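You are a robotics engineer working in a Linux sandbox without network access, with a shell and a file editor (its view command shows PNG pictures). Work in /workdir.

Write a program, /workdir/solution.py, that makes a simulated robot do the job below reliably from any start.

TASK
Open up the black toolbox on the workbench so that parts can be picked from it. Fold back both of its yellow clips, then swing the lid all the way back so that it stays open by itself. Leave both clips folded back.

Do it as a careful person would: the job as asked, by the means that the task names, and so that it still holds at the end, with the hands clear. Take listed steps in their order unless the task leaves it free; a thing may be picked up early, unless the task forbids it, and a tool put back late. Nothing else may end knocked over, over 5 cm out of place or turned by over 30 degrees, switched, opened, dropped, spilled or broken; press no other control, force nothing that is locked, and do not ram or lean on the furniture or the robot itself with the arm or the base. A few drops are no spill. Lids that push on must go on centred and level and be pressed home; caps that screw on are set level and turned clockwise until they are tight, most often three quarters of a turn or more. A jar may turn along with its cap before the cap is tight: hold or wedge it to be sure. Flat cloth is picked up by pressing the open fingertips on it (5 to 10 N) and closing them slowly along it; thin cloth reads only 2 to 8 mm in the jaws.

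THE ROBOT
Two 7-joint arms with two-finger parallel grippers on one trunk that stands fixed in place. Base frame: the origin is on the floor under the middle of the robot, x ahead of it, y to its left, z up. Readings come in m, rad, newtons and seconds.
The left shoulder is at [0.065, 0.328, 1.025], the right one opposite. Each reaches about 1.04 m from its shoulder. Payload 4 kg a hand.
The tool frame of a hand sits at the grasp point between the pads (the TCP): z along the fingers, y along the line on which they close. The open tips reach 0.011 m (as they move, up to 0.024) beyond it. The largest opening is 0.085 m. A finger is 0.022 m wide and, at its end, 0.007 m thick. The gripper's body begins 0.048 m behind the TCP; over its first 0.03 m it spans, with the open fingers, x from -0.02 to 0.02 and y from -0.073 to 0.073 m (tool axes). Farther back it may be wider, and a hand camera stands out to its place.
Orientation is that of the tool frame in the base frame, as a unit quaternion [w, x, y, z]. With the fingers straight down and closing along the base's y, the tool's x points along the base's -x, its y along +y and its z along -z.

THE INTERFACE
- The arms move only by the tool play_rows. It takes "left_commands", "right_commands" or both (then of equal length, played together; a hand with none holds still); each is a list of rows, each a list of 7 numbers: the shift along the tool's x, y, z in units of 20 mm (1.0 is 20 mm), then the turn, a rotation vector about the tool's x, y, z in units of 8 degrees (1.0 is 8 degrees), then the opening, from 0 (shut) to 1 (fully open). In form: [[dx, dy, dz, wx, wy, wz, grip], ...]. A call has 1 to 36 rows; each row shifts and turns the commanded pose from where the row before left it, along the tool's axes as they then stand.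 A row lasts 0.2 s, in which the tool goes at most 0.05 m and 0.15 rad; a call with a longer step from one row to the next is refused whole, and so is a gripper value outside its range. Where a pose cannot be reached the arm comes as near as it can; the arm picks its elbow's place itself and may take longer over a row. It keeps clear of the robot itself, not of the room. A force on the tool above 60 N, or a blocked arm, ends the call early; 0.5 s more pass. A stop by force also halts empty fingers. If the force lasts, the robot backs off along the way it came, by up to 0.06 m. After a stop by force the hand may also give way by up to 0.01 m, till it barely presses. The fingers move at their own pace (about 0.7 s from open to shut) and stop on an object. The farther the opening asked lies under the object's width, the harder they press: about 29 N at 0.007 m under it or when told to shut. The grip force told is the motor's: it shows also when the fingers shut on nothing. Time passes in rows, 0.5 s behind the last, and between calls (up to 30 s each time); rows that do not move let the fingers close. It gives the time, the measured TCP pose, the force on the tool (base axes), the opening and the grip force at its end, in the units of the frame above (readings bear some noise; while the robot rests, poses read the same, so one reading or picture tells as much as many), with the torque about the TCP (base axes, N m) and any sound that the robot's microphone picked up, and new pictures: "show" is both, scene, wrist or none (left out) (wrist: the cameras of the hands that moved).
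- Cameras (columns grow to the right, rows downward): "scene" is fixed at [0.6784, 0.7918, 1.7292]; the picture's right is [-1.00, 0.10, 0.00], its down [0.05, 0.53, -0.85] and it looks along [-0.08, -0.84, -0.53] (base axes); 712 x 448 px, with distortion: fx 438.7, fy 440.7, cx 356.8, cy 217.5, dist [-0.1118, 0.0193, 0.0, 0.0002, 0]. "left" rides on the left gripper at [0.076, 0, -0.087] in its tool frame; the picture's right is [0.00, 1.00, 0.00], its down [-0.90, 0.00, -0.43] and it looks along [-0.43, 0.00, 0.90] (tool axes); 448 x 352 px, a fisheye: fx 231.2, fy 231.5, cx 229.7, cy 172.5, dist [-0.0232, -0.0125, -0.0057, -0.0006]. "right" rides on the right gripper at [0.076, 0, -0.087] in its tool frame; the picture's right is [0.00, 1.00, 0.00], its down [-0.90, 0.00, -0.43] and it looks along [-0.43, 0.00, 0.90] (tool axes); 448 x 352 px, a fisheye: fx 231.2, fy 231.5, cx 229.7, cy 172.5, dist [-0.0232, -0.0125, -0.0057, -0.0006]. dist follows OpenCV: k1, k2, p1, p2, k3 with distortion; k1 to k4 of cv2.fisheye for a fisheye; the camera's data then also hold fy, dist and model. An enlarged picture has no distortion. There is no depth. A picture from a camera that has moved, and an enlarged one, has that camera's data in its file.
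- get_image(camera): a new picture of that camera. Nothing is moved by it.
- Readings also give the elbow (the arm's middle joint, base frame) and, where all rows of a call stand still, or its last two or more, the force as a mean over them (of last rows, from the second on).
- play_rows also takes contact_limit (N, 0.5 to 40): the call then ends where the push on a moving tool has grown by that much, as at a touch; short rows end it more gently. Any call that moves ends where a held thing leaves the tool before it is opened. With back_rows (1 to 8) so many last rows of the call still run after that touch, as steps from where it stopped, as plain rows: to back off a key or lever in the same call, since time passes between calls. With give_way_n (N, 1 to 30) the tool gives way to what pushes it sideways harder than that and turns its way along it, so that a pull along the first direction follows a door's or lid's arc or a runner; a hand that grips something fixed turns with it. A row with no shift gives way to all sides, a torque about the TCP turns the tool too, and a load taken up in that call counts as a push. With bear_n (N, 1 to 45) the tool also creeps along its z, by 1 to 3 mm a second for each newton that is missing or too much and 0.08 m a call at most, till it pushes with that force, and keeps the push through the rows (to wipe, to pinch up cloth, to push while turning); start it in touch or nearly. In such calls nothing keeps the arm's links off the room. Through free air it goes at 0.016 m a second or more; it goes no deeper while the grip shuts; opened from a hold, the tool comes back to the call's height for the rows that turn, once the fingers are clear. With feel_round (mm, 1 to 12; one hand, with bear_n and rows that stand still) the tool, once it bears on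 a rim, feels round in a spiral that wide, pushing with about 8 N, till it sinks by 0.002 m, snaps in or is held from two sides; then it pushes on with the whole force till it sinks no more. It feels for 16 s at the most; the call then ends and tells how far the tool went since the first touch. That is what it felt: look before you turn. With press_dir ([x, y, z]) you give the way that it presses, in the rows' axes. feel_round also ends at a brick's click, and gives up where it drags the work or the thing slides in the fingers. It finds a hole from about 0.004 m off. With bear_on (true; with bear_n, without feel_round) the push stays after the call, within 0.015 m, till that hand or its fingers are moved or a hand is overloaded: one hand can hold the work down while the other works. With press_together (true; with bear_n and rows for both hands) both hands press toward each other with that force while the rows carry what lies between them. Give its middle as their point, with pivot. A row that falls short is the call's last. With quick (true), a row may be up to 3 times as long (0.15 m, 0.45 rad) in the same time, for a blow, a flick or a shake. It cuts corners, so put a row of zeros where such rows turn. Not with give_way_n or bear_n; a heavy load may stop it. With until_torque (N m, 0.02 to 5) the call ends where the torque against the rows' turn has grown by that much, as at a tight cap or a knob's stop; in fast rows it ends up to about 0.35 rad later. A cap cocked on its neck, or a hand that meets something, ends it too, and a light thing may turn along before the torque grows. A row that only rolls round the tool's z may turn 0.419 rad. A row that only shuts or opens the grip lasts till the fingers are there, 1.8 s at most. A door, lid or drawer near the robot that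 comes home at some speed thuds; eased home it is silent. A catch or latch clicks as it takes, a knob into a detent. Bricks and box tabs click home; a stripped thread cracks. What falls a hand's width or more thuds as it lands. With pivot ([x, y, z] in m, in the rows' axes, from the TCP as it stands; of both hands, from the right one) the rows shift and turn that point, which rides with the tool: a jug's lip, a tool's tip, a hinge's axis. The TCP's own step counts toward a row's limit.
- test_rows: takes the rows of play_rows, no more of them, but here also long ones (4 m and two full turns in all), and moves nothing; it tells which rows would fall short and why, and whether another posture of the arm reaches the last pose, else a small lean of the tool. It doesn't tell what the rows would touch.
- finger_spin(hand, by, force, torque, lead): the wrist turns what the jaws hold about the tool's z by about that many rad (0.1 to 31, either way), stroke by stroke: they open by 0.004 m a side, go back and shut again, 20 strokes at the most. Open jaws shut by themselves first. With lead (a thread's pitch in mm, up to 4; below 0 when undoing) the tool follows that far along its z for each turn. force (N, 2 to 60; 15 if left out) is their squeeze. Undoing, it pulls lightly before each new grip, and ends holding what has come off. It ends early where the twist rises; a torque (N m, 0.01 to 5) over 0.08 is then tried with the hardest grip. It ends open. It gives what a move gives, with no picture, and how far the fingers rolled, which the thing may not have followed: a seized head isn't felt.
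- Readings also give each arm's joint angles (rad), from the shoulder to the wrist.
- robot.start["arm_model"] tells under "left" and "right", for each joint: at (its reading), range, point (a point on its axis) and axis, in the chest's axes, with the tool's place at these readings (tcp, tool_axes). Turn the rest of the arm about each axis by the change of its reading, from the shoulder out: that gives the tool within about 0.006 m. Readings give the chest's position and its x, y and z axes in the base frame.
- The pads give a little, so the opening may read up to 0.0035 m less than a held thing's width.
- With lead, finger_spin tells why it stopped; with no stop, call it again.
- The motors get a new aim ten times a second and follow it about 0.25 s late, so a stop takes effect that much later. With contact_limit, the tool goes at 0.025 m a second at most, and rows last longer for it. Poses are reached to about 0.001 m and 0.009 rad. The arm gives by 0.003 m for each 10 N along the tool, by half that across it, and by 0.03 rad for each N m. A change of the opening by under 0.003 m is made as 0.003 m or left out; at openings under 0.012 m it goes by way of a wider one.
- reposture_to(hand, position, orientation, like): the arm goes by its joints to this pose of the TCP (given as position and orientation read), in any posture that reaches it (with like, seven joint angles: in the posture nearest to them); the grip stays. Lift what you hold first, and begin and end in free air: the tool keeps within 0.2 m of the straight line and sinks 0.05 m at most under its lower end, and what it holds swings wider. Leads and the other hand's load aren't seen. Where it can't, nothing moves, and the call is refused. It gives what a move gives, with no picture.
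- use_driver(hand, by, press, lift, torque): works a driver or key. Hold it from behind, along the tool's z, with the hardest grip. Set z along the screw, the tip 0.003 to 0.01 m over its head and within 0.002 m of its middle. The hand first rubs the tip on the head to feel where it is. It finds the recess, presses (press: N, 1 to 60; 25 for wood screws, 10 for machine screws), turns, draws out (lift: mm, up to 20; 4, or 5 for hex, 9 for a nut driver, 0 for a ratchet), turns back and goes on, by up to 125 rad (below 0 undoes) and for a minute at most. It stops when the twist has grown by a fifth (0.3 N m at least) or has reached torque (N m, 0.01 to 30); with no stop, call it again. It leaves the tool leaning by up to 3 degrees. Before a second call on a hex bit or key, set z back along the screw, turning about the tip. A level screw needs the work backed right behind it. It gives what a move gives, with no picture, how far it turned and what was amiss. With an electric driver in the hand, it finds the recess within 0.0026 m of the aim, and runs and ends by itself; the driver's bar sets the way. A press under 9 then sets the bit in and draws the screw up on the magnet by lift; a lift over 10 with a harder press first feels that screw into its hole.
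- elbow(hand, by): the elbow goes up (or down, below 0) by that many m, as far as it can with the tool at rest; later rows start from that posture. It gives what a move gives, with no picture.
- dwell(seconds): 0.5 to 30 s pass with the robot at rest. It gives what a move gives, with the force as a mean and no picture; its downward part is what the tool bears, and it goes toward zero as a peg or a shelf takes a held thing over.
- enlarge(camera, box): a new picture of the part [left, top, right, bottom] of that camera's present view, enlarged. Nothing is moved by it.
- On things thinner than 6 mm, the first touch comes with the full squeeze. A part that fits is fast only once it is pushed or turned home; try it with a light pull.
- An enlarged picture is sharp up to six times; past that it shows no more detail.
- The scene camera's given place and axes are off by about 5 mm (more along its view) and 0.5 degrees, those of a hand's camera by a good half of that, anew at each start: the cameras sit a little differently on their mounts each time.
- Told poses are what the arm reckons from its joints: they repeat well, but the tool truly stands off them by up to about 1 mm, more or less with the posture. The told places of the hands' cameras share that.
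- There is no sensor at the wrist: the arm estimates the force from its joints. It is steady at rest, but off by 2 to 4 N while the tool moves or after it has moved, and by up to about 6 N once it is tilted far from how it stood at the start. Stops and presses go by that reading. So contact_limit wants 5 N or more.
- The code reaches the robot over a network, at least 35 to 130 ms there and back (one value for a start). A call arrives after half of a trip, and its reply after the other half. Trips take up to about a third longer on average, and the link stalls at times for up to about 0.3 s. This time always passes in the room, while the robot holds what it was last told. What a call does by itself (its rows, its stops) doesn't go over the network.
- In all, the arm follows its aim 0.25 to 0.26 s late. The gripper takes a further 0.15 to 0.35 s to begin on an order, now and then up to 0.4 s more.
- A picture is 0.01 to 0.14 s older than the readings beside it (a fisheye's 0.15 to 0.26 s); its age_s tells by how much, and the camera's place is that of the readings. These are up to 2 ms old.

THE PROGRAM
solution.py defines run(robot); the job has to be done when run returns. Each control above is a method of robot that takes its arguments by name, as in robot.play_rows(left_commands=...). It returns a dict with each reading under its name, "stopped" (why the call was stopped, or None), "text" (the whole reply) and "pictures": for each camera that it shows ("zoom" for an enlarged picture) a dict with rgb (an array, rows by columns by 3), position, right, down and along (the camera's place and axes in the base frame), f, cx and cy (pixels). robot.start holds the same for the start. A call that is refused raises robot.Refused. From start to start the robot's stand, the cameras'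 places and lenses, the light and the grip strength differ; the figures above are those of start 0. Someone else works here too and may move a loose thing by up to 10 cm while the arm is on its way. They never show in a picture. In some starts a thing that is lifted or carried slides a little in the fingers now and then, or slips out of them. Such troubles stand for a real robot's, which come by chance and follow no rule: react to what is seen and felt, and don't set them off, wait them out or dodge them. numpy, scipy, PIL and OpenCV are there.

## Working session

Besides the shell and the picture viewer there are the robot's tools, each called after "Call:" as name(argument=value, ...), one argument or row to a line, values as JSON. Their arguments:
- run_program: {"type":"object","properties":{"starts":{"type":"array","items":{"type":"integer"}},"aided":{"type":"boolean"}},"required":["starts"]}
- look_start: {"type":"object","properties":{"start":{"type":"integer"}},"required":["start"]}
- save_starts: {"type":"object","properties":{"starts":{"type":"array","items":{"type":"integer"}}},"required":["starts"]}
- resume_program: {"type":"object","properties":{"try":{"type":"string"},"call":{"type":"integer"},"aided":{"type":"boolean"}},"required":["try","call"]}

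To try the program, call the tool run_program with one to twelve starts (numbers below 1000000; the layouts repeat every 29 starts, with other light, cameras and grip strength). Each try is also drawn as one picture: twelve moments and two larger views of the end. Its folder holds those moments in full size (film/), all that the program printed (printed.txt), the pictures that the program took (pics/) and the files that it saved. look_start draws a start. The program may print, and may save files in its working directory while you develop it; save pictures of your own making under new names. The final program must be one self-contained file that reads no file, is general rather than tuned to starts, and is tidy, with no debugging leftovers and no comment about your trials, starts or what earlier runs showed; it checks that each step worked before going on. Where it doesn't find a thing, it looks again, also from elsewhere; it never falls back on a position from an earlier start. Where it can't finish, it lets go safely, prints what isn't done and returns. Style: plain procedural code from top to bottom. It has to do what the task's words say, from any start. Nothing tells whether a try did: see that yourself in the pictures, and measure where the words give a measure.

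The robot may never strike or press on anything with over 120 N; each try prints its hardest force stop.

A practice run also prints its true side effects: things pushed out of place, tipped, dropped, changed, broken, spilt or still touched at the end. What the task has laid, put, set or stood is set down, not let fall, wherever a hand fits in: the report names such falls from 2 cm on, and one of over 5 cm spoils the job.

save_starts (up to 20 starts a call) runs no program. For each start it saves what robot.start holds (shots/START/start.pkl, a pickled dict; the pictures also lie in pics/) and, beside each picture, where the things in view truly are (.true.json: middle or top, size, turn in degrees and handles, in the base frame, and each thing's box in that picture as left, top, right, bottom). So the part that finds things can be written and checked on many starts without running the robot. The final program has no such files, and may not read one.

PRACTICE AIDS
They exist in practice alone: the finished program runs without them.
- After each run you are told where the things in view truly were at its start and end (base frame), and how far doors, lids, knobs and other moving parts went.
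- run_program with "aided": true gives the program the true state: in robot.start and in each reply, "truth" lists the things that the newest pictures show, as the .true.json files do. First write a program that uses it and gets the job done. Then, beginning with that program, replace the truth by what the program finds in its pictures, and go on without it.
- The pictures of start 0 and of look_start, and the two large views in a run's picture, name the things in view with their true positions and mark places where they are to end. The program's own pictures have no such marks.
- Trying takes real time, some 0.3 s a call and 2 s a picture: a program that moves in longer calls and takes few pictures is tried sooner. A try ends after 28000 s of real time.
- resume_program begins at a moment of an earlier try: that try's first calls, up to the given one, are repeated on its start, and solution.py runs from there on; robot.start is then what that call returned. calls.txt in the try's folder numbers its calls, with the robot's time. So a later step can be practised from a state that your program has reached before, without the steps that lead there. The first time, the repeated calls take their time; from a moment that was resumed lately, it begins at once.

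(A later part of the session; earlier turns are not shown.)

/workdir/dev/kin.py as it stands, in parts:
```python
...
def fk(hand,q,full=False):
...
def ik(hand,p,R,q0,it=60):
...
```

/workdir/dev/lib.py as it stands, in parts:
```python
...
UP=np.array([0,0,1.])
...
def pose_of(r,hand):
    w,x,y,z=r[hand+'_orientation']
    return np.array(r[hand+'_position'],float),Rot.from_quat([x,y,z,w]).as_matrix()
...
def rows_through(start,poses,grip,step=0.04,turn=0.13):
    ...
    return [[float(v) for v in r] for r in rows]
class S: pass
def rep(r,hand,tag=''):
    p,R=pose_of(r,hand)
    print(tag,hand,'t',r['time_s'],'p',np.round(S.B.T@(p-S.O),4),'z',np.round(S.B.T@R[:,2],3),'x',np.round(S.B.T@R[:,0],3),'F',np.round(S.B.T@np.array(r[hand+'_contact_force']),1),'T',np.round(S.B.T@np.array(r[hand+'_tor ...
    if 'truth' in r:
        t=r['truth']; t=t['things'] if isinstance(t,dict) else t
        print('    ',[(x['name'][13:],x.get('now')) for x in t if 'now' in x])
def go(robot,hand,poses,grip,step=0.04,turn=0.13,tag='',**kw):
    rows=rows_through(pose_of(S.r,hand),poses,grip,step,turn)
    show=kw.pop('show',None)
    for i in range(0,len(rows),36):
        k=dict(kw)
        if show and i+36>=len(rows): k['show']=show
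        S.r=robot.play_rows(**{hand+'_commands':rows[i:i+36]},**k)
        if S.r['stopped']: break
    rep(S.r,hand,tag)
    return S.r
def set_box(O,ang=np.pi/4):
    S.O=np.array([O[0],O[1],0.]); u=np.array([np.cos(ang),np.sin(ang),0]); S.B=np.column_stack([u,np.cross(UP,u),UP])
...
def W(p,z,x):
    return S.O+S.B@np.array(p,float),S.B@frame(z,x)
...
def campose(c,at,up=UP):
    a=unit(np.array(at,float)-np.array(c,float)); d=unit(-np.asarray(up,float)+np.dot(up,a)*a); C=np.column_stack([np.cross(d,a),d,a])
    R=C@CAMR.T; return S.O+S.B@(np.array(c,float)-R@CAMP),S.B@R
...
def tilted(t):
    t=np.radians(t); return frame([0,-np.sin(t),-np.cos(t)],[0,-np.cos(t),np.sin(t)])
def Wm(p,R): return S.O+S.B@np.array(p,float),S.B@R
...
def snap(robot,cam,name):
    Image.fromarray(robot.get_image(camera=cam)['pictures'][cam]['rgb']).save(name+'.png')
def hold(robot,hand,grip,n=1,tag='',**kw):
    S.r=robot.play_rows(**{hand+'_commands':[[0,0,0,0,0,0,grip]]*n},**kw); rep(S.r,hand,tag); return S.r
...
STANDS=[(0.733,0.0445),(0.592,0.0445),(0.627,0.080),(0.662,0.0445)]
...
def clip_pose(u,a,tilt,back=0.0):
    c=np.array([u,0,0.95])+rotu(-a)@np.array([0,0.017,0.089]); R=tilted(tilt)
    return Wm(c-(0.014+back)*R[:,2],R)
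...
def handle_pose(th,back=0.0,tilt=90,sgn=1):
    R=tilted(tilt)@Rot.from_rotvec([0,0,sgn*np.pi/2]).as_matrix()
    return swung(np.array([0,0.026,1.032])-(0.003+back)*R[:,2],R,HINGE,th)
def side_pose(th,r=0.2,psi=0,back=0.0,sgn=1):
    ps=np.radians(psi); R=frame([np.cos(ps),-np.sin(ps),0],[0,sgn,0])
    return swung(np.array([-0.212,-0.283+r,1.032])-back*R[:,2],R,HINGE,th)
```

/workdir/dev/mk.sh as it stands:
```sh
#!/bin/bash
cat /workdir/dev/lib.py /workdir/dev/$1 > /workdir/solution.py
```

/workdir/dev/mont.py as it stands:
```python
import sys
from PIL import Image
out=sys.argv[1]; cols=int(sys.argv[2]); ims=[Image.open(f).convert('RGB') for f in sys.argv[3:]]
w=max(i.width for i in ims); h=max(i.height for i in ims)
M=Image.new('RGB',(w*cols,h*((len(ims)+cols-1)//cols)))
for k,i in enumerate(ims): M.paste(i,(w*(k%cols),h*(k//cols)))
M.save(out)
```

Call:
run_program(
  starts=[0],
  aided=true,
)

```text
start 0: the program ran to its end; ended at 93 s after 60 calls; force stops 0; side effects: toolbox lid is still touched; toolbox lid was not taken as far as it goes; picture: runs/005_start0/film.png
truly, at the start (base frame, m): near toolbox left clip middle [0.839, 0.165, 0.995], turned to 0.0 degrees (shut 0.0, open 100.0); near toolbox right clip middle [0.612, -0.061, 0.995], turned to 0.0 degrees (shut 0.0, open 100.0); near toolbox lid middle [0.834, -0.056, 1.031], turned to -0.0 degrees (shut 0.0, open 105.0)
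truly, at the end (base frame, m): near toolbox left clip middle [0.814, 0.192, 0.931], turned to 100.0 degrees (shut 0.0, open 100.0); near toolbox right clip middle [0.589, -0.036, 0.931], turned to 100.0 degrees (shut 0.0, open 100.0); near toolbox lid middle [0.85, -0.069, 1.084], turned to 23.4 degrees (shut 0.0, open 105.0); near toolbox middle [0.829, -0.048, 0.88], turned -135.0 degrees; drill bit pack middle [0.821, 0.073, 0.773], turned -134.0 degrees; wooden wedge middle [0.757, -0.074, 0.776], turned -130.0 degrees; drill bit pack middle [0.852, 0.039, 0.773], turned -137.0 degrees; drill bit pack middle [0.885, 0.007, 0.773], turned -130.0 degrees; wooden wedge middle [0.795, -0.113, 0.776], turned -131.0 degrees; boring bit middle [0.901, 0.153, 0.803], turned -132.0 degrees; boring bit middle [0.936, 0.12, 0.803], turned -132.0 degrees
truly, parts that move: near toolbox left clip turns from 0 (shut) to 100 (open) degrees: 0 at the start, 0 to 100 on the way, 100 at the end; near toolbox right clip turns from 0 (shut) to 100 (open) degrees: 0 at the start, 0 to 100 on the way, 100 at the end; near toolbox lid turns from 0 (shut) to 105 (open) degrees: -0 at the start, -0 to 23.4 on the way, 23.4 at the end
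[('left clip', 100.0), ('right clip', 100.0), ('lid', -0.0)]
shut left t 81.5 p [-0.0006  0.0298  1.0322] z [-0.003 -0.94  -0.34 ] x [-1.     0.001  0.007] F [-0.7  2.8  1.7] T [ 0.3   0.18 -0.34] w 0.0115 29.1 q [ 2.52 -1.05  1.83  1.83  2.64  0.24 -0.07] stop None 
     [('left clip', 100.0), ('right clip', 100.0), ('lid', -0.0)]
off right t 83.8 p [-0.3468 -0.1362  1.2323] z [ 0.508 -0.452 -0.734] x [-0.554  0.481 -0.679] F [-0.9 -2.5 -0.2] T [0.1  0.01 0.16] w 0.0853 0.1 q [ 2.07 -0.64  1.1   1.55  1.12  1.33  2.35] stop None 
     [('left clip', 100.0), ('right clip', 100.0), ('lid', 0.2)]
th2 left t 84.6 p [-0.0004  0.0281  1.0438] z [-0.001 -0.927 -0.375] x [-1.    -0.001  0.005] F [-2.   5.2 -3.2] T [ 0.01  0.49 -0.7 ] w 0.0115 28.5 q [ 2.54 -0.95  1.9   1.79  2.56  0.16 -0.08] stop None 
     [('left clip', 100.0), ('right clip', 100.0), ('lid', 2.2)]
th5 left t 85.5 p [-0.0004  0.0254  1.0605] z [-0.    -0.906 -0.423] x [-1.    -0.     0.001] F [-1.8 10.2 -1.4] T [-0.1   0.61 -0.86] w 0.0115 28.6 q [ 2.6  -0.8   2.04  1.73  2.46  0.02 -0.11] stop None 
     [('left clip', 100.0), ('right clip', 100.0), ('lid', 5.4)]
th10 left t 86.5 p [0.0008 0.018  1.0863] z [ 0.002 -0.865 -0.501] x [-1.    -0.002 -0.001] F [-2.4  7.5 -1.4] T [-0.06  0.38 -0.59] w 0.0115 28.8 q [ 2.79 -0.61  2.36  1.59  2.45 -0.24 -0.3 ] stop None 
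     [('left clip', 100.0), ('right clip', 100.0), ('lid', 10.3)]
th15 left t 87.5 p [0.0008 0.0093 1.1124] z [ 0.006 -0.818 -0.575] x [-1.    -0.006 -0.001] F [-0.1  5.4 -3. ] T [-0.27  0.3  -0.06] w 0.0115 29.4 q [ 3.   -0.53  2.66  1.43  2.57 -0.47 -0.56] stop None 
     [('left clip', 100.0), ('right clip', 100.0), ('lid', 15.3)]
th20 left t 88.4 p [ 0.0009 -0.0012  1.1366] z [ 0.005 -0.766 -0.642] x [-1.    -0.004 -0.003] F [ 2.6  2.9 -3.6] T [-0.07  0.38 -0.17] w 0.0115 28.8 q [ 3.06 -0.55  2.66  1.24  2.87 -0.64 -0.87] stop None 
     [('left clip', 100.0), ('right clip', 100.0), ('lid', 20.2)]
th25 left t 89.5 p [ 0.0016 -0.0093  1.1522] z [ 0.002 -0.73  -0.683] x [-1.    -0.001 -0.002] F [ 3.5  2.5 -3.3] T [-0.37  0.32 -0.13] w 0.0115 28.4 q [ 3.07 -0.6   2.59  1.09  3.06 -0.78 -1.03] stop None 
     [('left clip', 100.0), ('right clip', 100.0), ('lid', 23.4)]
pres right t 93.2 p [-0.3108 -0.1153  1.1134] z [ 1.    -0.005  0.005] x [0.002 0.906 0.422] F [-0.5 -3.3  0.3] T [-0.34  0.25  0.28] w 0.0853 0.0 q [ 1.83 -1.2   1.62  2.2   1.06 -0.27  1.35] stop None 
     [('left clip', 100.0), ('right clip', 100.0), ('lid', 23.4)]
```

```bash
cd /workdir/runs/005_start0; cat > ../../dev/brief.py <<'E'
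import sys,re
L=open(sys.argv[1]).read().split('\n'); out=[]
for l in L:
    if l.startswith('     [('): out[-1]+=' '+' '.join(re.findall(r'-?\d+\.\d+',l))
    else: out.append(re.sub(r' +',' ',re.sub(r' x \[.*?\]| T \[.*?\]| t [\d.]+|stop None' if len(sys.argv)<3 else r' [xzq] \[.*?\]| T \[.*?\]| t [\d.]+|stop None','',l)))
print('\n'.join(out))
E
python3 ../../dev/brief.py printed.txt s | head -64 | cut -c1-330;  ls pics | grep png | tr '\n' ' '
```

```text
over right p [-0.0793 -0.1299 1.1203] F [-1.1 -1.5 1.5] w 0.0 22.4  0.0 0.0 -0.0
touch right p [-0.0801 -0.1302 1.0832] F [-1. -2.7 2.7] w 0.0 18.8 stop stopped in row 6 (right hand): the force on the tool changed by as much as was asked; the commanded pose now lies on the row's line, as far along as the tool got  0.0 0.0 -0.0
bear right p [-0.0808 -0.1298 1.0822] F [-3.2 -3.5 29.9] w 0.0 18.8  0.0 0.0 -0.0
_elbow: [0.1422, 0.5409, 1.3801]
right_position: [0.7677, -0.1044, 1.0822]
right_orientation: [0.397, -0.14, 0.905, 0.06]
right_contact_force: [0.2, -4.7, 29.9]
right_mean force: [0.12, -4.44, 24.76]
right_still pressing with: 30
right_torque: [-0.12, 0.11, 0.19]
right_gripper_width: 0.0
right_gripper_force: 18.8
right_joint angles: [2.786, -0.951, 1.672, 1.363, 1.529, 0.997, 2.295]
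right_elbow: [0.3821, -0.437, 1.2751]
right joints allow a turn about the tool's z of: [5.76, -0.698]
chest position: [-0.0006, 0.0002, 1.0248]
chest axes: [[1.0, 0.0, 0.0007], [0.0, 1.0, 0.0], [-0.0007, 0.0, 1.0]]
pre left p [0.1607 0.0799 1.1088] F [-1. 1.8 0.2] w 0.0853 0.0  0.0 0.0 -0.0
at left p [0.1596 0.0267 1.0493] F [0.4 2.3 0.8] w 0.0853 0.0  0.0 0.0 -0.0
shut left p [0.1606 0.0265 1.0499] F [2.3 1.3 0.8] w 0.0499 28.5  0.0 0.0 -0.0
a2 left p [0.1605 0.0267 1.0497] F [ 4. -4.6 0.1] w 0.0499 28.9  0.1 0.0 -0.0
a4 left p [0.1595 0.0308 1.0497] F [ 6.1 -10.6 3.4] w 0.0499 29.1  0.2 0.0 -0.0
a6 left p [0.1588 0.0358 1.0489] F [0.8 1.5 6.3] w 0.0499 30.4  2.2 0.0 -0.0
a8 left p [0.159 0.0407 1.0474] F [ 0.1 -1.4 6. ] w 0.0499 28.5  5.6 0.0 -0.0
a10 left p [0.159 0.043 1.0467] F [-0.8 0.1 7.5] w 0.0499 28.7  7.1 0.0 -0.0
a13 left p [0.1592 0.0462 1.0451] F [-1.3 2. 9.5] w 0.0499 28.5  9.4 0.0 -0.0
a16 left p [0.1592 0.0524 1.0419] F [-6.1 4.8 13. ] w 0.0499 28.9  14.1 0.0 -0.0
a20 left p [0.159 0.0564 1.0398] F [-5.4 6.1 15. ] w 0.0499 29.1  16.9 0.0 -0.0
a30 left p [0.1588 0.0721 1.0267] F [-9.8 11.7 15.9] w 0.0499 28.7  30.5 0.0 -0.0
a45 left p [0.1603 0.0875 1.0024] F [-7.6 9.4 7.6] w 0.0499 28.2  50.6 0.0 -0.0
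a60 left p [0.1604 0.0944 0.9844] F [-3.7 5.2 5. ] w 0.0499 28.7  63.2 0.0 -0.0
a75 left p [0.1604 0.098 0.965 ] F [-1.6 -5.4 4.3] w 0.0499 28.3  76.4 0.0 -0.0
a90 left p [0.1604 0.0972 0.9441] F [ -2. -16.8 5.8] w 0.0499 28.2  90.5 0.0 -0.0
a96 left p [0.1597 0.0967 0.9344] F [ -1.2 -16.8 11.1] w 0.0499 28.7  97.2 0.0 -0.0
a100 left p [0.1595 0.0972 0.9304] F [ -3. -13.7 20. ] w 0.0499 28.6  100.0 0.0 -0.0
a103 left p [0.1598 0.0983 0.9266] F [-3.5 -7.8 29.6] w 0.0499 28.7  100.0 0.0 -0.0
 right p [-0.0791 -0.1271 1.0825] F [ 0. -3.1 28.9] w 0.0 19.3  100.0 0.0 -0.0
held left p [0.1599 0.0984 0.9265] F [-3.7 -6.8 29.5] w 0.0499 29.0  100.0 0.0 -0.0
open left p [0.1599 0.0981 0.9259] F [-0.2 1.5 -0.5] w 0.0853 0.0  100.0 0.0 -0.0
back left p [0.1652 0.1624 0.9573] F [-0.1 2.4 0.8] w 0.0853 0.0  100.0 0.0 -0.0
pre left p [-0.1578 0.0787 1.1097] F [-0.4 2.3 -1.5] w 0.0853 0.1  100.0 0.0 -0.0
at left p [-0.1614 0.0267 1.0483] F [-0.2 2.6 -0.3] w 0.0853 0.1  100.0 0.0 -0.0
shut left p [-0.1595 0.0275 1.048 ] F [ 1.3 3.5 -0.6] w 0.0499 28.9  100.0 0.0 -0.0
a2 left p [-0.1595 0.0276 1.0479] F [ 2.3 2.6 -1. ] w 0.0499 29.1  100.0 0.0 -0.0
a4 left p [-0.1595 0.0282 1.0479] F [ 5. -9.1 -1.5] w 0.0499 28.7  100.0 0.1 -0.0
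a6 left p [-0.1597 0.0392 1.0453] F [ 3. -6.7 -1.5] w 0.0499 28.4  100.0 7.2 -0.0
a8 left p [-0.1596 0.0397 1.0452] F [ 3.5 -4.4 -0.7] w 0.0499 28.9  100.0 7.5 -0.0
a10 left p [-0.1596 0.0407 1.0448] F [ 3.8 -6.2 -3.7] w 0.0499 28.4  100.0 8.3 -0.0
a13 left p [-0.1596 0.0462 1.043 ] F [ 3.4 -5.8 -3.2] w 0.0499 28.8  100.0 12.0 -0.0
a16 left p [-0.1594 0.0505 1.0414] F [ 6.6 -5.8 -1.8] w 0.0499 28.5  100.0 15.2 -0.0
a20 left p [-0.1595 0.0546 1.0394] F [ 7. -7.1 0.2] w 0.0499 28.7  100.0 18.3 -0.0
a30 left p [-0.1599 0.0684 1.0305] F [ 6.4 -7.6 0.1] w 0.0499 28.8  100.0 29.2 -0.0
a45 left p [-0.1601 0.0843 1.0141] F [ 7.4 -7.7 1.6] w 0.0499 28.2  100.0 44.5 -0.0
a60 left p [-0.1601 0.095 0.9931] F [ 5.9 -5.2 0.9] w 0.0499 28.6  100.0 60.1 -0.0
a75 left p [-0.1604 0.0996 0.9697] F [ 6.1 -6.2 3.2] w 0.0499 28.5  100.0 75.9 -0.0
a90 left p [-0.1601 0.098 0.9462] F [-1.7 -9.8 4. ] w 0.0499 28.9  100.0 91.2 -0.0
a96 left p [-0.1598 0.0957 0.936 ] F [ 5.9 -6. 6.1] w 0.0499 29.0  100.0 98.0 -0.0
a100 left p [-0.1599 0.095 0.9331] F [ 6.9 -1.7 21.5] w 0.0499 29.2  100.0 100.0 -0.0
a103 left p [-0.1601 0.0943 0.9268] F [ 8.8 4.1 28.8] w 0.0499 28.8  100.0 100.0 -0.0
 right p [-0.0792 -0.126 1.0822] F [-3.8 -1.4 29.6] w 0.0 19.6  100.0 100.0 -0.0
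held left p [-0.1602 0.0943 0.9251] F [ 8. 4.6 26.5] w 0.0499 29.1  100.0 100.0 -0.0
open left p [-0.16 0.094 0.9246] F [-0.1 1.6 1.5] w 0.0853 0.1  100.0 100.0 -0.0
back left p [-0.164 0.159 0.9641] F [-0.1 0.4 0.8] w 0.0853 0.1  100.0 100.0 -0.0
front left p [-0.0004 0.2686 1.2013] F [1.8 0.1 0.9] w 0.0853 0.1  100.0 100.0 -0.0
000_left.png 000_right.png 000_scene.png 004_right.png 004_scene.png 007_left.png 028_left.png 028_scene.png 030_left.png 030_scene.png 032_left.png 054_left.png 054_scene.png 056_left.png 056_scene.png 057_left.png 057_scene.png 058_left.png 059_left.png 061_left.png 061_scene.png 070_right.png 070_scene.png 071_left.png 
```

View /workdir/runs/005_start0/film.png

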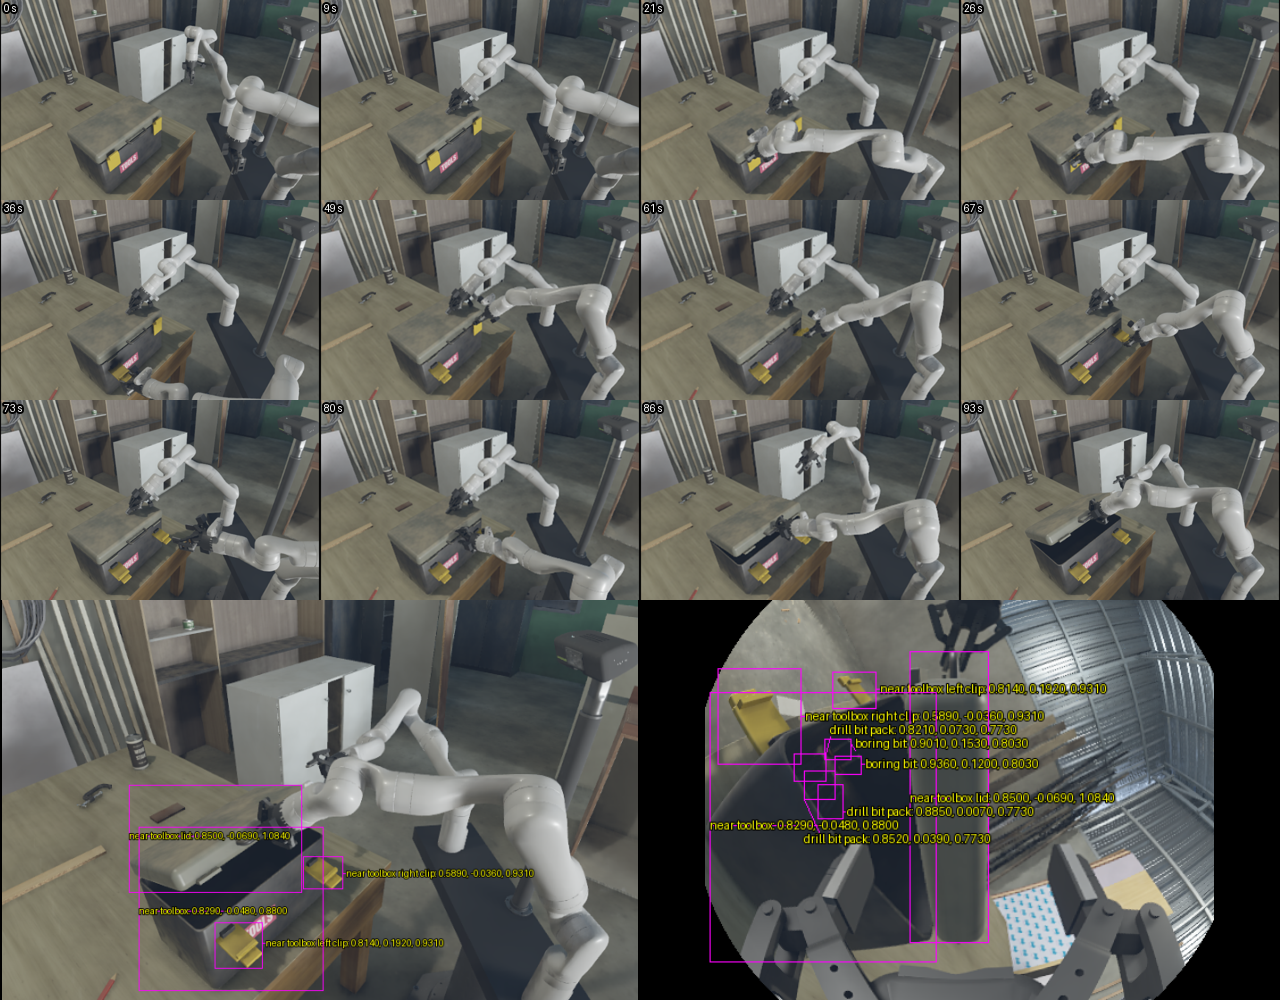

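```bash
cd /workdir/runs/005_start0; tail -5 calls.txt | cut -c1-200; python3 ../../dev/mont.py ../../pics/a.png 3 pics/004_right.png pics/028_left.png pics/030_left.png pics/057_left.png pics/061_left.png pics/070_right.png
```

```text
56 87.5 s play_rows
57 88.4 s play_rows
58 89.5 s play_rows
59 93.2 s play_rows
60 93.3 s get_image
```

View /workdir/pics/a.png

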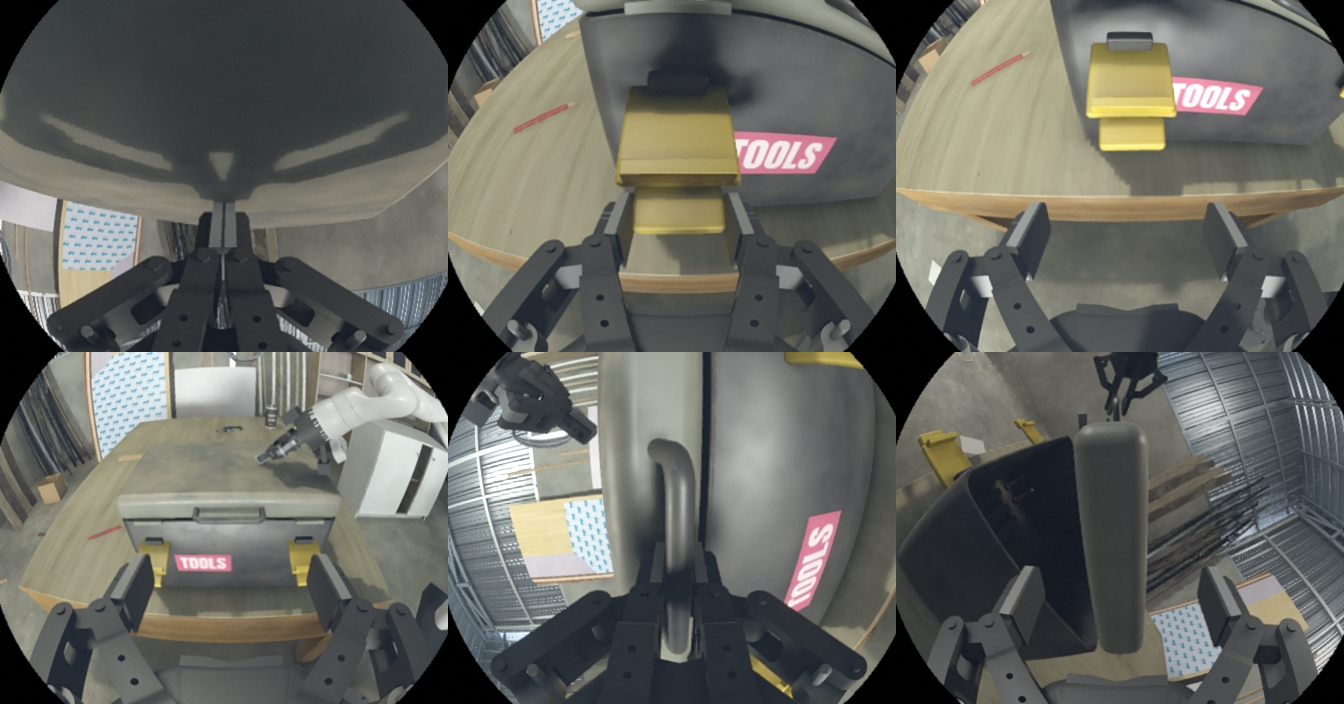

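```bash
cd /workdir; python3 - <<'E'
s=open('dev/lib.py').read()
s=s.replace("rows=rows_through(pose_of(S.r,hand),poses,grip,step,turn)","rows=rows_through(S.cmd.get(hand) or pose_of(S.r,hand),poses,grip,step,turn); S.cmd[hand]=poses[-1]")
s=s.replace("        if S.r['stopped']: break","        if S.r['stopped']:\n            S.cmd[hand]=None; break")
s=s.replace("class S: pass","class S: cmd={}")
s=s.replace("r.get('sound',''))","[l for l in r['text'].split('\\n') if any(w in l for w in ('sound','hear','short','thud','click'))] or '')")
open('dev/lib.py','w').write(s)
E
cat > dev/e4.py <<'E'
def run(robot):
    set_box([0.733-0.002,0.0445+0.002])
    S.r=robot.dwell(seconds=0.5)
    go(robot,'right',[side_pose(23.4,0.2,0,0)],1,tag='ats',step=0.01,contact_limit=8,show='both')
    hold(robot,'right',0,tag='shut',show='both')
    hold(robot,'left',0.6,tag='lopen')
    p,R=pose_of(S.r,'left')
    go(robot,'left',[(p-0.1*R[:,2],R),campose([0,0.4,1.35],[0,-0.1,1.1])],0.6,tag='laway',show='both')
    for th in (30,40,50,60,70,80,90,95,100,103,105,107,109):
        go(robot,'right',[side_pose(th)],0,tag='th%d'%th,step=0.015)
    go(robot,'right',[side_pose(105)],0,tag='th',step=0.015,show='both')
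    hold(robot,'right',1,tag='open',show='both')
    go(robot,'right',[side_pose(105,back=0.1)],1,tag='away',step=0.015,show='both')
    snap(robot,'left','l')
E
dev/mk.sh e4.py
```

```text
(no output)
```

Call:
resume_program(
  try="005_start0",
  call=60,
  aided=true,
)

```text
start 0: the program ran to its end; ended at 126 s after 22 calls; force stops 0; side effects: none; picture: runs/006_start0/film.png
truly, at the start (base frame, m): near toolbox left clip middle [0.839, 0.165, 0.995], turned to 0.0 degrees (shut 0.0, open 100.0); near toolbox right clip middle [0.612, -0.061, 0.995], turned to 0.0 degrees (shut 0.0, open 100.0); near toolbox lid middle [0.834, -0.056, 1.031], turned to -0.0 degrees (shut 0.0, open 105.0)
truly, at the end (base frame, m): near toolbox left clip middle [0.813, 0.19, 0.931], turned to 100.0 degrees (shut 0.0, open 100.0); near toolbox right clip middle [0.59, -0.039, 0.931], turned to 100.0 degrees (shut 0.0, open 100.0); near toolbox lid middle [0.981, -0.197, 1.129], turned to 105.0 degrees (shut 0.0, open 105.0)
truly, parts that move: near toolbox left clip turns from 0 (shut) to 100 (open) degrees: 0 at the start, 0 to 100 on the way, 100 at the end; near toolbox right clip turns from 0 (shut) to 100 (open) degrees: 0 at the start, 0 to 100 on the way, 100 at the end; near toolbox lid turns from 0 (shut) to 105 (open) degrees: -0 at the start, -0 to 105 on the way, 105 at the end
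'right clip', 100.0), ('lid', 90.0)]
th95 right t 117.0 p [-0.2111 -0.3323  1.1993] z [1.    0.008 0.003] x [-0.002 -0.091  0.996] F [ 1.4 -2.7  2.4] T [ 0.16  0.17 -0.57] w 0.0583 28.9 q [ 2.22 -1.41  1.3   1.22  0.47  0.55  0.87] stop None 
     [('left clip', 100.0), ('right clip', 100.0), ('lid', 95.1)]
th100 right t 117.9 p [-0.2111 -0.3499  1.1942] z [1.    0.009 0.   ] x [ 0.002 -0.179  0.984] F [-1.2 -3.5  2.4] T [ 0.19  0.18 -0.3 ] w 0.0583 28.2 q [ 2.24 -1.42  1.31  1.15  0.44  0.6   0.84] stop None 
     [('left clip', 100.0), ('right clip', 100.0), ('lid', 100.2)]
th103 right t 118.7 p [-0.2111 -0.3604  1.1904] z [1.    0.004 0.003] x [-0.002 -0.233  0.972] F [ 1.6 -4.2  4.1] T [ 0.19  0.49 -0.57] w 0.0583 28.8 q [ 2.25 -1.43  1.31  1.11  0.42  0.62  0.81] stop None 
     [('left clip', 100.0), ('right clip', 100.0), ('lid', 103.4)]
th105 right t 119.4 p [-0.2111 -0.3656  1.1879] z [ 1.    -0.002  0.003] x [-0.004 -0.261  0.965] F [ 0.4 -3.3  3.3] T [ 0.35  0.28 -0.56] w 0.0583 28.9 q [ 2.25 -1.43  1.31  1.09  0.41  0.62  0.8 ] stop None 
     [('left clip', 100.0), ('right clip', 100.0), ('lid', 105.0)]
th107 right t 120.2 p [-0.2105 -0.3676  1.1878] z [1.    0.006 0.002] x [-0.001 -0.263  0.965] F [-1.  -1.8  5.2] T [-1.07 -0.01  0.9 ] w 0.0583 29.0 q [ 2.26 -1.43  1.31  1.07  0.41  0.65  0.8 ] stop None 
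     [('left clip', 100.0), ('right clip', 100.0), ('lid', 105.0)]
th109 right t 120.9 p [-0.2101 -0.373   1.1868] z [1.    0.006 0.005] x [-0.003 -0.28   0.96 ] F [-3.7  2.1  8.1] T [-1.39  0.29  0.39] w 0.0589 28.7 q [ 2.27 -1.44  1.31  1.04  0.4   0.66  0.8 ] stop None 
     [('left clip', 100.0), ('right clip', 100.0), ('lid', 105.0)]
th right t 121.7 p [-0.2101 -0.3673  1.1882] z [1.    0.007 0.004] x [-0.003 -0.261  0.965] F [ 0.9 -9.5  4.4] T [-0.61 -0.38  1.34] w 0.0589 28.5 q [ 2.26 -1.43  1.31  1.08  0.41  0.64  0.81] stop None 
     [('left clip', 100.0), ('right clip', 100.0), ('lid', 104.6)]
open right t 124.2 p [-0.2108 -0.3664  1.1875] z [ 1.     0.004 -0.001] x [ 0.002 -0.257  0.966] F [-2.7 -4.8  1.6] T [-0.2   0.24  0.46] w 0.0853 0.0 q [ 2.26 -1.43  1.31  1.08  0.42  0.64  0.8 ] stop None 
     [('left clip', 100.0), ('right clip', 100.0), ('lid', 105.0)]
away right t 126.2 p [-0.3118 -0.3649  1.1868] z [1.    0.004 0.001] x [ 0.001 -0.257  0.967] F [-3.1 -2.8 -0.9] T [-0.13 -0.12  0.23] w 0.0853 0.1 q [ 2.04 -1.45  1.27  1.23  0.39  0.7   0.8 ] stop None 
     [('left clip', 100.0), ('right clip', 100.0), ('lid', 105.0)]
```

```bash
cd /workdir/runs/006_start0; sed -E 's/ x \[[^]]*\]//; s/ q \[[^]]*\]//; s/ +/ /g; s/stop None//' printed.txt | paste - - | sed -E "s/\('(left|right) clip', [0-9.]*\), //g" | head -12; ls pics | grep png | tr '\n' ' '; python3 ../../dev/mont.py ../../pics/a.png 3 $(ls pics/*right.png | tail -3) $(ls pics/*left.png | tail -2) ; python3 -c "
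from PIL import Image
import glob
a=Image.open('/workdir/pics/a.png'); a.paste(Image.open(sorted(glob.glob('pics/*scene.png'))[-1]).crop((20,96,468,448)),(896,352)); a.save('/workdir/pics/a.png')"
```

```text
ats right t 98.9 p [-0.2118 -0.1108 1.1095] z [1. 0.006 0.002] F [-1.9 -3.3 0.7] T [-0.35 0.15 0.21] w 0.0853 0.1  	 [('lid', 23.4)]
shut right t 100.5 p [-0.2123 -0.1108 1.1086] z [ 1. 0.008 -0.002] F [-2.3 -2.4 1.2] T [-0.3 1.27 0.53] w 0.0583 28.7  	 [('lid', 23.6)]
lopen left t 103.3 p [ 0.0007 -0.012 1.1547] z [-0.007 -0.734 -0.679] F [-0. 2.7 1.1] T [-0.11 0.18 -0.42] w 0.0512 0.0  	 [('lid', 23.6)]
laway left t 107.4 p [-0.0008 0.3152 1.2726] z [-0.003 -1. -0.012] F [-0.8 0.2 1.4] T [ 0.2 0.27 -0.12] w 0.0512 0.1  	 [('lid', 23.7)]
th30 right t 108.4 p [-0.2123 -0.1245 1.1278] z [ 1. 0.01 -0.003] F [-1. -2.7 -2.4] T [ 0.04 0.62 -0.04] w 0.0583 29.7  	 [('lid', 30.2)]
th40 right t 109.5 p [-0.2121 -0.1485 1.153 ] z [ 1. 0.009 -0.004] F [-1.5 -3.5 1.6] T [-0.33 0.92 0.86] w 0.0583 29.1  	 [('lid', 40.0)]
th50 right t 111.4 p [-0.2121 -0.1778 1.1752] z [ 1. 0.009 -0.008] F [-1.8 -2.5 0.7] T [-0.18 0.96 1.11] w 0.0583 29.0  	 [('lid', 50.1)]
th60 right t 112.6 p [-0.2118 -0.2096 1.1909] z [ 1. 0.012 -0.007] F [-3.5 -2.1 0.9] T [-0.29 0.69 0.98] w 0.0583 28.3  	 [('lid', 60.1)]
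th70 right t 113.7 p [-0.2118 -0.2432 1.2009] z [ 1. 0.013 -0.003] F [-1.1 -2.1 0.1] T [ 0.13 -0.21 -0.37] w 0.0583 28.5  	 [('lid', 70.0)]
th80 right t 114.9 p [-0.2114 -0.2792 1.2049] z [1. 0.014 0.001] F [ 1. -2.3 1.5] T [ 0.08 -0.02 -0.55] w 0.0583 29.2  	 [('lid', 80.1)]
th90 right t 116.0 p [-0.2114 -0.3147 1.2028] z [1. 0.011 0.001] F [-0.8 -6.6 3.9] T [-0.26 0.52 1.46] w 0.0583 28.8  	 [('lid', 90.0)]
th95 right t 117.0 p [-0.2111 -0.3323 1.1993] z [1. 0.008 0.003] F [ 1.4 -2.7 2.4] T [ 0.16 0.17 -0.57] w 0.0583 28.9  	 [('lid', 95.1)]
076_left.png 078_right.png 078_scene.png 079_right.png 079_scene.png 081_left.png 081_scene.png 097_right.png 097_scene.png 098_right.png 098_scene.png 099_right.png 099_scene.png 100_left.png 
```

View /workdir/pics/a.png

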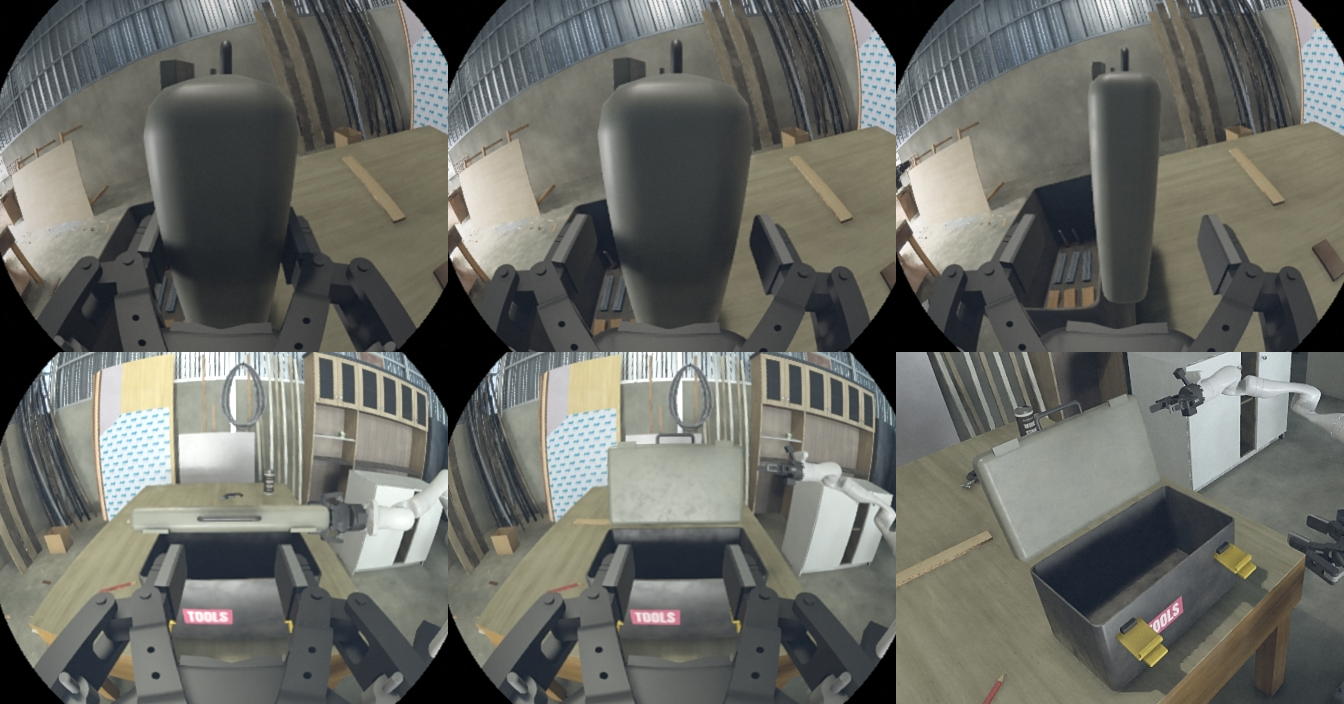

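```bash
cd /workdir; cat > dev/t1.py <<'E'
from kin import *
def press2(u,z,t=45):
    t=np.radians(t); return W([u,-0.14,z],[np.sin(t),0,-np.cos(t)],UP)
def summ(hand,q,poses,tag):
    p,R=fk(hand,q); Q=[];worst=0;E=[];D=[]
    for P,T in poses:
        rv=Rot.from_matrix(R.T@T).as_rotvec(); n=max(1,int(np.ceil(max(np.linalg.norm(P-p)/0.03,np.linalg.norm(rv)/0.1))))
        for i in range(1,n+1):
            q,e=ik(hand,p+(P-p)*i/n,R@Rot.from_rotvec(rv*i/n).as_matrix(),q); worst=max(worst,e); Q.append(q); pts=fk(hand,q,True)[2]; E.append(pts[3]); D.append(np.linalg.norm(pts[5]-pts[1]))
        p,R=P,T
    Q=np.array(Q);E=np.array(E)
    print('%-6s err %.3f'%(tag,worst),' '.join('%.1f..%.1f'%(a,b) for a,b in zip(Q.min(0),Q.max(0))),'elbow z>=%.2f y %.2f..%.2f'%(E[:,2].min(),E[:,1].min(),E[:,1].max()),'d %.2f..%.2f'%(min(D),max(D)))
    return q
likeL=[-0.9,0.4,-1.3,1.7,0,0.8,0]; likeR=[0.6,0.4,1.0,1.7,0,0.8,0]
for O in STANDS[:2]+[(0.81,0.0),(0.80,0.115),(0.56,0.08)]:
    set_box(O); print(O)
    view=Wm([0,0.17,1.22],tilted(58))
    q,e=ik('left',*view,likeL); print(np.round(q,2))
    for u in (0.16,-0.16):
        q=summ('left',q,[clip_pose(u,0,42,0.08)]+[clip_pose(u,a,42) for a in range(0,101,20)]+[clip_pose(u,100,42,0.07),view],'clip')
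    q=summ('left',q,[handle_pose(0,0.07,70),handle_pose(0,0,70),handle_pose(20,0,70),handle_pose(20,0.08,70),view],'h+')
    q=summ('left',q,[handle_pose(0,0.07,70,-1),handle_pose(0,0,70,-1),handle_pose(20,0,70,-1),handle_pose(20,0.08,70,-1),view],'h-')
    park=press2(-0.3,1.25,55)
    q,e=ik('right',*park,likeR); print(np.round(q,2))
    q=summ('right',q,[press2(-0.04,1.13),press2(-0.04,1.08),press2(-0.04,1.15),park],'press')
    q=summ('right',q,[side_pose(20,back=0.07),side_pose(20)],'side')
    q=summ('right',q,[side_pose(a) for a in range(20,106,17)]+[side_pose(105,back=0.12)],'swing')
E
cd dev; python3 t1.py
```

```text
(0.733, 0.0445)
[-1.02  0.53 -1.54  1.59  0.13  0.58  0.48]
clip   err 0.000 -1.0..-0.3 0.5..1.0 -1.5..-1.0 0.8..1.6 0.2..0.5 0.6..1.0 0.5..0.6 elbow z>=1.25 y 0.44..0.54 d 0.52..0.67
clip   err 0.000 -1.0..0.2 0.4..0.6 -1.7..-0.4 1.6..2.0 0.2..0.6 -0.0..0.6 -0.3..0.4 elbow z>=1.37 y 0.30..0.54 d 0.40..0.53
h+     err 0.000 -1.0..-0.3 0.6..0.9 -1.7..-0.7 1.2..1.9 0.4..1.2 -0.4..0.9 0.3..1.5 elbow z>=1.28 y 0.42..0.55 d 0.43..0.61
h-     err 0.000 -1.0..0.0 0.3..1.0 -1.6..-0.4 1.2..1.9 -0.5..0.3 -0.2..0.8 -0.9..1.0 elbow z>=1.27 y 0.33..0.56 d 0.43..0.61
[ 0.36  0.24  0.88  1.42 -1.13  1.33  1.42]
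press  err 0.000 0.4..0.5 0.2..0.8 0.8..0.9 0.7..1.4 -1.2..-1.1 1.1..1.3 0.9..1.4 elbow z>=1.31 y -0.30..-0.20 d 0.56..0.69
side   err 0.093 0.3..0.8 0.2..1.1 0.8..1.7 1.5..2.2 -2.6..-1.2 1.1..1.9 1.6..3.0 elbow z>=1.20 y -0.31..-0.06 d 0.36..0.54
swing  err 0.053 -0.2..0.8 0.8..1.1 0.9..1.6 1.1..2.1 -2.6..-2.2 1.6..1.9 1.5..3.0 elbow z>=1.20 y -0.40..-0.06 d 0.39..0.63
(0.592, 0.0445)
[-1.69  0.49 -2.16  1.92  0.02  0.55  0.45]
clip   err 0.000 -1.7..-0.6 0.5..0.8 -2.2..-1.0 1.5..1.9 0.0..0.4 0.3..0.8 0.5..0.6 elbow z>=1.33 y 0.48..0.55 d 0.42..0.55
clip   err 0.000 -2.4..-1.6 -0.3..0.4 -2.7..-2.2 1.9..2.4 -2.1..0.0 0.1..0.7 0.3..2.2 elbow z>=1.41 y 0.20..0.50 d 0.30..0.43
h+     err 0.074 -2.3..-1.7 -1.5..0.2 -2.4..-0.8 1.7..2.3 -2.5..-0.8 0.4..2.0 1.3..3.0 elbow z>=1.07 y -0.06..0.40 d 0.31..0.50
h-     err 0.000 -2.1..-1.6 -1.0..-0.5 -1.6..-0.9 1.7..2.3 -2.2..-1.4 1.5..2.0 -0.2..1.6 elbow z>=1.26 y 0.02..0.12 d 0.30..0.50
[ 1.24 -0.54  1.    1.76 -0.11  0.88  0.7 ]
press  err 0.000 1.1..2.7 -0.5..-0.3 1.0..2.2 1.4..1.8 -0.3..0.1 0.5..0.9 0.4..0.9 elbow z>=1.39 y -0.52..-0.40 d 0.48..0.57
side   err 0.024 1.1..2.5 -1.2..-0.4 0.9..2.9 1.8..2.5 -0.2..1.4 -1.4..0.8 0.9..1.8 elbow z>=1.17 y -0.72..-0.42 d 0.26..0.46
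swing  err 0.000 2.1..2.5 -0.6..-0.3 2.8..2.9 1.6..2.5 1.2..1.7 -1.5..-1.2 -1.2..1.1 elbow z>=1.37 y -0.52..-0.40 d 0.26..0.52
(0.81, 0.0)
[-0.65  0.62 -1.3   1.35  0.28  0.62  0.37]
clip   err 0.007 -0.6..0.1 0.5..1.2 -1.2..-0.6 0.1..1.4 -0.1..0.5 0.6..1.4 0.4..0.8 elbow z>=1.18 y 0.32..0.48 d 0.57..0.73
clip   err 0.000 -0.6..0.3 0.5..0.7 -1.2..-0.4 1.2..1.7 -0.1..0.3 0.2..0.7 0.0..0.6 elbow z>=1.35 y 0.26..0.46 d 0.48..0.61
h+     err 0.000 -0.6..-0.1 0.6..1.0 -1.3..-0.9 0.8..1.6 0.1..1.0 -0.1..1.0 0.4..1.7 elbow z>=1.26 y 0.36..0.48 d 0.50..0.68
h-     err 0.000 -0.6..0.2 0.4..1.0 -1.3..-0.2 0.8..1.6 -0.5..0.2 -0.1..0.9 -0.9..0.8 elbow z>=1.25 y 0.27..0.50 d 0.50..0.68
[-0.02  0.44  0.57  1.11 -1.16  1.4   1.35]
press  err 0.014 0.0..0.4 0.5..1.1 0.6..1.8 0.1..1.1 -2.2..-1.1 1.3..2.0 0.7..1.3 elbow z>=1.21 y -0.33..-0.22 d 0.63..0.73
side   err 0.060 0.4..0.5 0.8..1.3 1.5..1.8 1.2..1.9 -2.8..-2.0 2.0..2.0 1.5..2.9 elbow z>=1.14 y -0.23..-0.14 d 0.44..0.61
swing  err 0.011 -0.3..0.5 1.1..1.3 1.0..1.5 0.4..1.8 -2.8..-2.5 1.4..2.0 1.2..2.9 elbow z>=1.14 y -0.46..-0.14 d 0.47..0.72
(0.8, 0.115)
[-0.93  0.7  -1.45  1.35  0.21  0.74  0.58]
clip   err 0.003 -0.9..-0.1 0.6..1.2 -1.4..-0.9 0.1..1.4 0.0..0.5 0.7..1.4 0.6..0.8 elbow z>=1.18 y 0.39..0.54 d 0.57..0.73
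clip   err 0.000 -0.9..-0.1 0.5..0.7 -1.5..-0.7 1.4..1.9 0.1..0.4 0.1..0.7 0.2..0.6 elbow z>=1.35 y 0.37..0.55 d 0.43..0.57
h+     err 0.000 -0.9..-0.3 0.7..1.1 -1.6..-1.3 0.9..1.7 0.3..1.1 0.1..1.0 0.5..1.8 elbow z>=1.21 y 0.46..0.61 d 0.49..0.66
h-     err 0.000 -0.9..-0.1 0.5..1.1 -1.5..-0.5 0.9..1.7 -0.3..0.3 0.1..0.9 -0.8..0.8 elbow z>=1.24 y 0.37..0.58 d 0.49..0.65
[ 0.3   0.35  0.63  1.25 -1.09  1.19  1.24]
press  err 0.017 0.3..0.6 0.4..1.2 0.6..2.0 0.1..1.3 -2.2..-1.1 1.1..2.0 0.5..1.2 elbow z>=1.18 y -0.28..-0.14 d 0.60..0.73
side   err 0.016 0.7..0.8 0.9..1.3 1.5..2.0 1.4..2.0 -2.8..-2.0 1.9..2.0 1.4..3.0 elbow z>=1.15 y -0.14..-0.06 d 0.40..0.58
swing  err 0.000 -0.0..0.8 1.0..1.3 1.1..1.5 0.9..1.9 -2.8..-2.4 1.5..1.9 1.3..2.9 elbow z>=1.15 y -0.34..-0.06 d 0.45..0.67
(0.56, 0.08)
[-1.83  0.59 -2.27  1.96  0.07  0.62  0.45]
clip   err 0.000 -1.8..-0.7 0.5..0.8 -2.3..-1.1 1.6..2.0 0.0..0.4 0.3..0.8 0.5..0.6 elbow z>=1.33 y 0.51..0.58 d 0.40..0.52
clip   err 0.000 -2.4..-1.8 -0.3..0.5 -2.7..-2.3 2.0..2.5 -2.2..0.0 0.1..0.8 0.1..2.4 elbow z>=1.39 y 0.22..0.53 d 0.26..0.41
h+     err 0.000 -2.3..-0.6 -0.4..0.8 -2.4..-0.7 1.8..2.4 -1.2..-0.1 -0.5..1.5 1.2..2.7 elbow z>=1.31 y 0.18..0.60 d 0.27..0.47
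h-     err 0.000 -1.5..-0.6 -0.4..1.0 -2.5..-0.7 1.8..2.4 -2.5..-1.3 -1.1..1.5 1.1..2.6 elbow z>=1.25 y 0.18..0.66 d 0.27..0.47
[ 1.28 -0.62  0.81  1.84  0.11  0.83  0.4 ]
press  err 0.000 1.2..2.7 -0.6..-0.3 0.8..2.2 1.5..1.8 -0.1..0.2 0.5..0.8 0.2..0.6 elbow z>=1.38 y -0.55..-0.39 d 0.46..0.55
side   err 0.058 1.2..2.2 -1.2..-0.5 0.8..2.4 1.9..2.5 0.0..1.3 -1.1..0.7 0.6..1.8 elbow z>=1.19 y -0.72..-0.47 d 0.27..0.43
swing  err 0.038 2.2..2.6 -0.5..-0.2 2.4..3.0 1.8..2.5 1.1..1.6 -1.5..-1.1 -1.1..1.1 elbow z>=1.39 y -0.48..-0.37 d 0.27..0.47
```

```bash
cd /workdir; cat > dev/t3.py <<'E'
import pickle,json,numpy as np,cv2
for s in range(0,40,3):
    d=pickle.load(open(f'/workdir/shots/{s}/start.pkl','rb')); im=d['pictures']['scene']['rgb']
    t=json.load(open(f'/workdir/shots/{s}/pics/000_scene.true.json'))['things']
    hsv=cv2.cvtColor(cv2.GaussianBlur(im,(0,0),0.7).astype(np.float32)/255,cv2.COLOR_RGB2HSV)
    inb=np.zeros(im.shape[:2],bool); o=[]
    for x in t[:2]:
        l,tp,r,b=x['box']; inb[max(tp-2,0):b+3,l-2:r+3]=True
        h=hsv[tp:b+1,l:r+1].reshape(-1,3); h=h[h[:,1]>0.8*np.percentile(h[:,1],95)]
        o.append('H %.0f-%.0f S %.2f V %.2f-%.2f'%(*np.percentile(h[:,0],[5,95]),np.median(h[:,1]),*np.percentile(h[:,2],[5,95])))
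    m=(hsv[...,0]>40)&(hsv[...,0]<68)&~inb&(hsv[...,2]>0.2)
    print(s,o,'bg S',np.round(np.percentile(hsv[...,1][m],[90,99.9,100]),2))
E
python3 dev/t3.py
```

```text
0 ['H 51-53 S 0.56 V 0.59-0.79', 'H 50-53 S 0.55 V 0.47-0.78'] bg S [0.17 0.26 0.31]
3 ['H 44-47 S 0.50 V 0.44-0.73', 'H 44-47 S 0.53 V 0.46-0.68'] bg S [0.18 0.21 0.22]
6 ['H 45-50 S 0.43 V 0.50-0.84', 'H 47-50 S 0.45 V 0.49-0.79'] bg S [0.13 0.23 0.45]
9 ['H 47-49 S 0.61 V 0.59-0.67', 'H 47-50 S 0.59 V 0.51-0.61'] bg S [0.14 0.25 0.33]
12 ['H 42-47 S 0.45 V 0.38-0.66', 'H 43-47 S 0.49 V 0.35-0.62'] bg S [0.16 0.21 0.25]
15 ['H 55-59 S 0.37 V 0.36-0.62', 'H 56-60 S 0.37 V 0.35-0.57'] bg S [0.18 0.23 0.23]
18 ['H 46-51 S 0.42 V 0.30-0.58', 'H 46-50 S 0.42 V 0.31-0.54'] bg S [0.13 0.24 0.37]
21 ['H 48-52 S 0.43 V 0.44-0.64', 'H 47-53 S 0.45 V 0.40-0.61'] bg S [0.09 0.27 0.4 ]
24 ['H 53-54 S 0.54 V 0.64-0.73', 'H 52-54 S 0.54 V 0.55-0.70'] bg S [0.15 0.25 0.31]
27 ['H 45-48 S 0.42 V 0.48-0.73', 'H 45-49 S 0.47 V 0.46-0.68'] bg S [0.14 0.17 0.22]
30 ['H 47-50 S 0.49 V 0.39-0.59', 'H 46-50 S 0.51 V 0.36-0.56'] bg S [0.18 0.22 0.3 ]
33 ['H 42-48 S 0.46 V 0.36-0.65', 'H 43-47 S 0.48 V 0.37-0.62'] bg S [0.17 0.2  0.41]
36 ['H 49-52 S 0.44 V 0.45-0.70', 'H 49-53 S 0.46 V 0.44-0.65'] bg S [0.12 0.19 0.24]
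39 ['H 50-53 S 0.42 V 0.44-0.81', 'H 50-53 S 0.44 V 0.42-0.73'] bg S [0.11 0.13 0.16]
```

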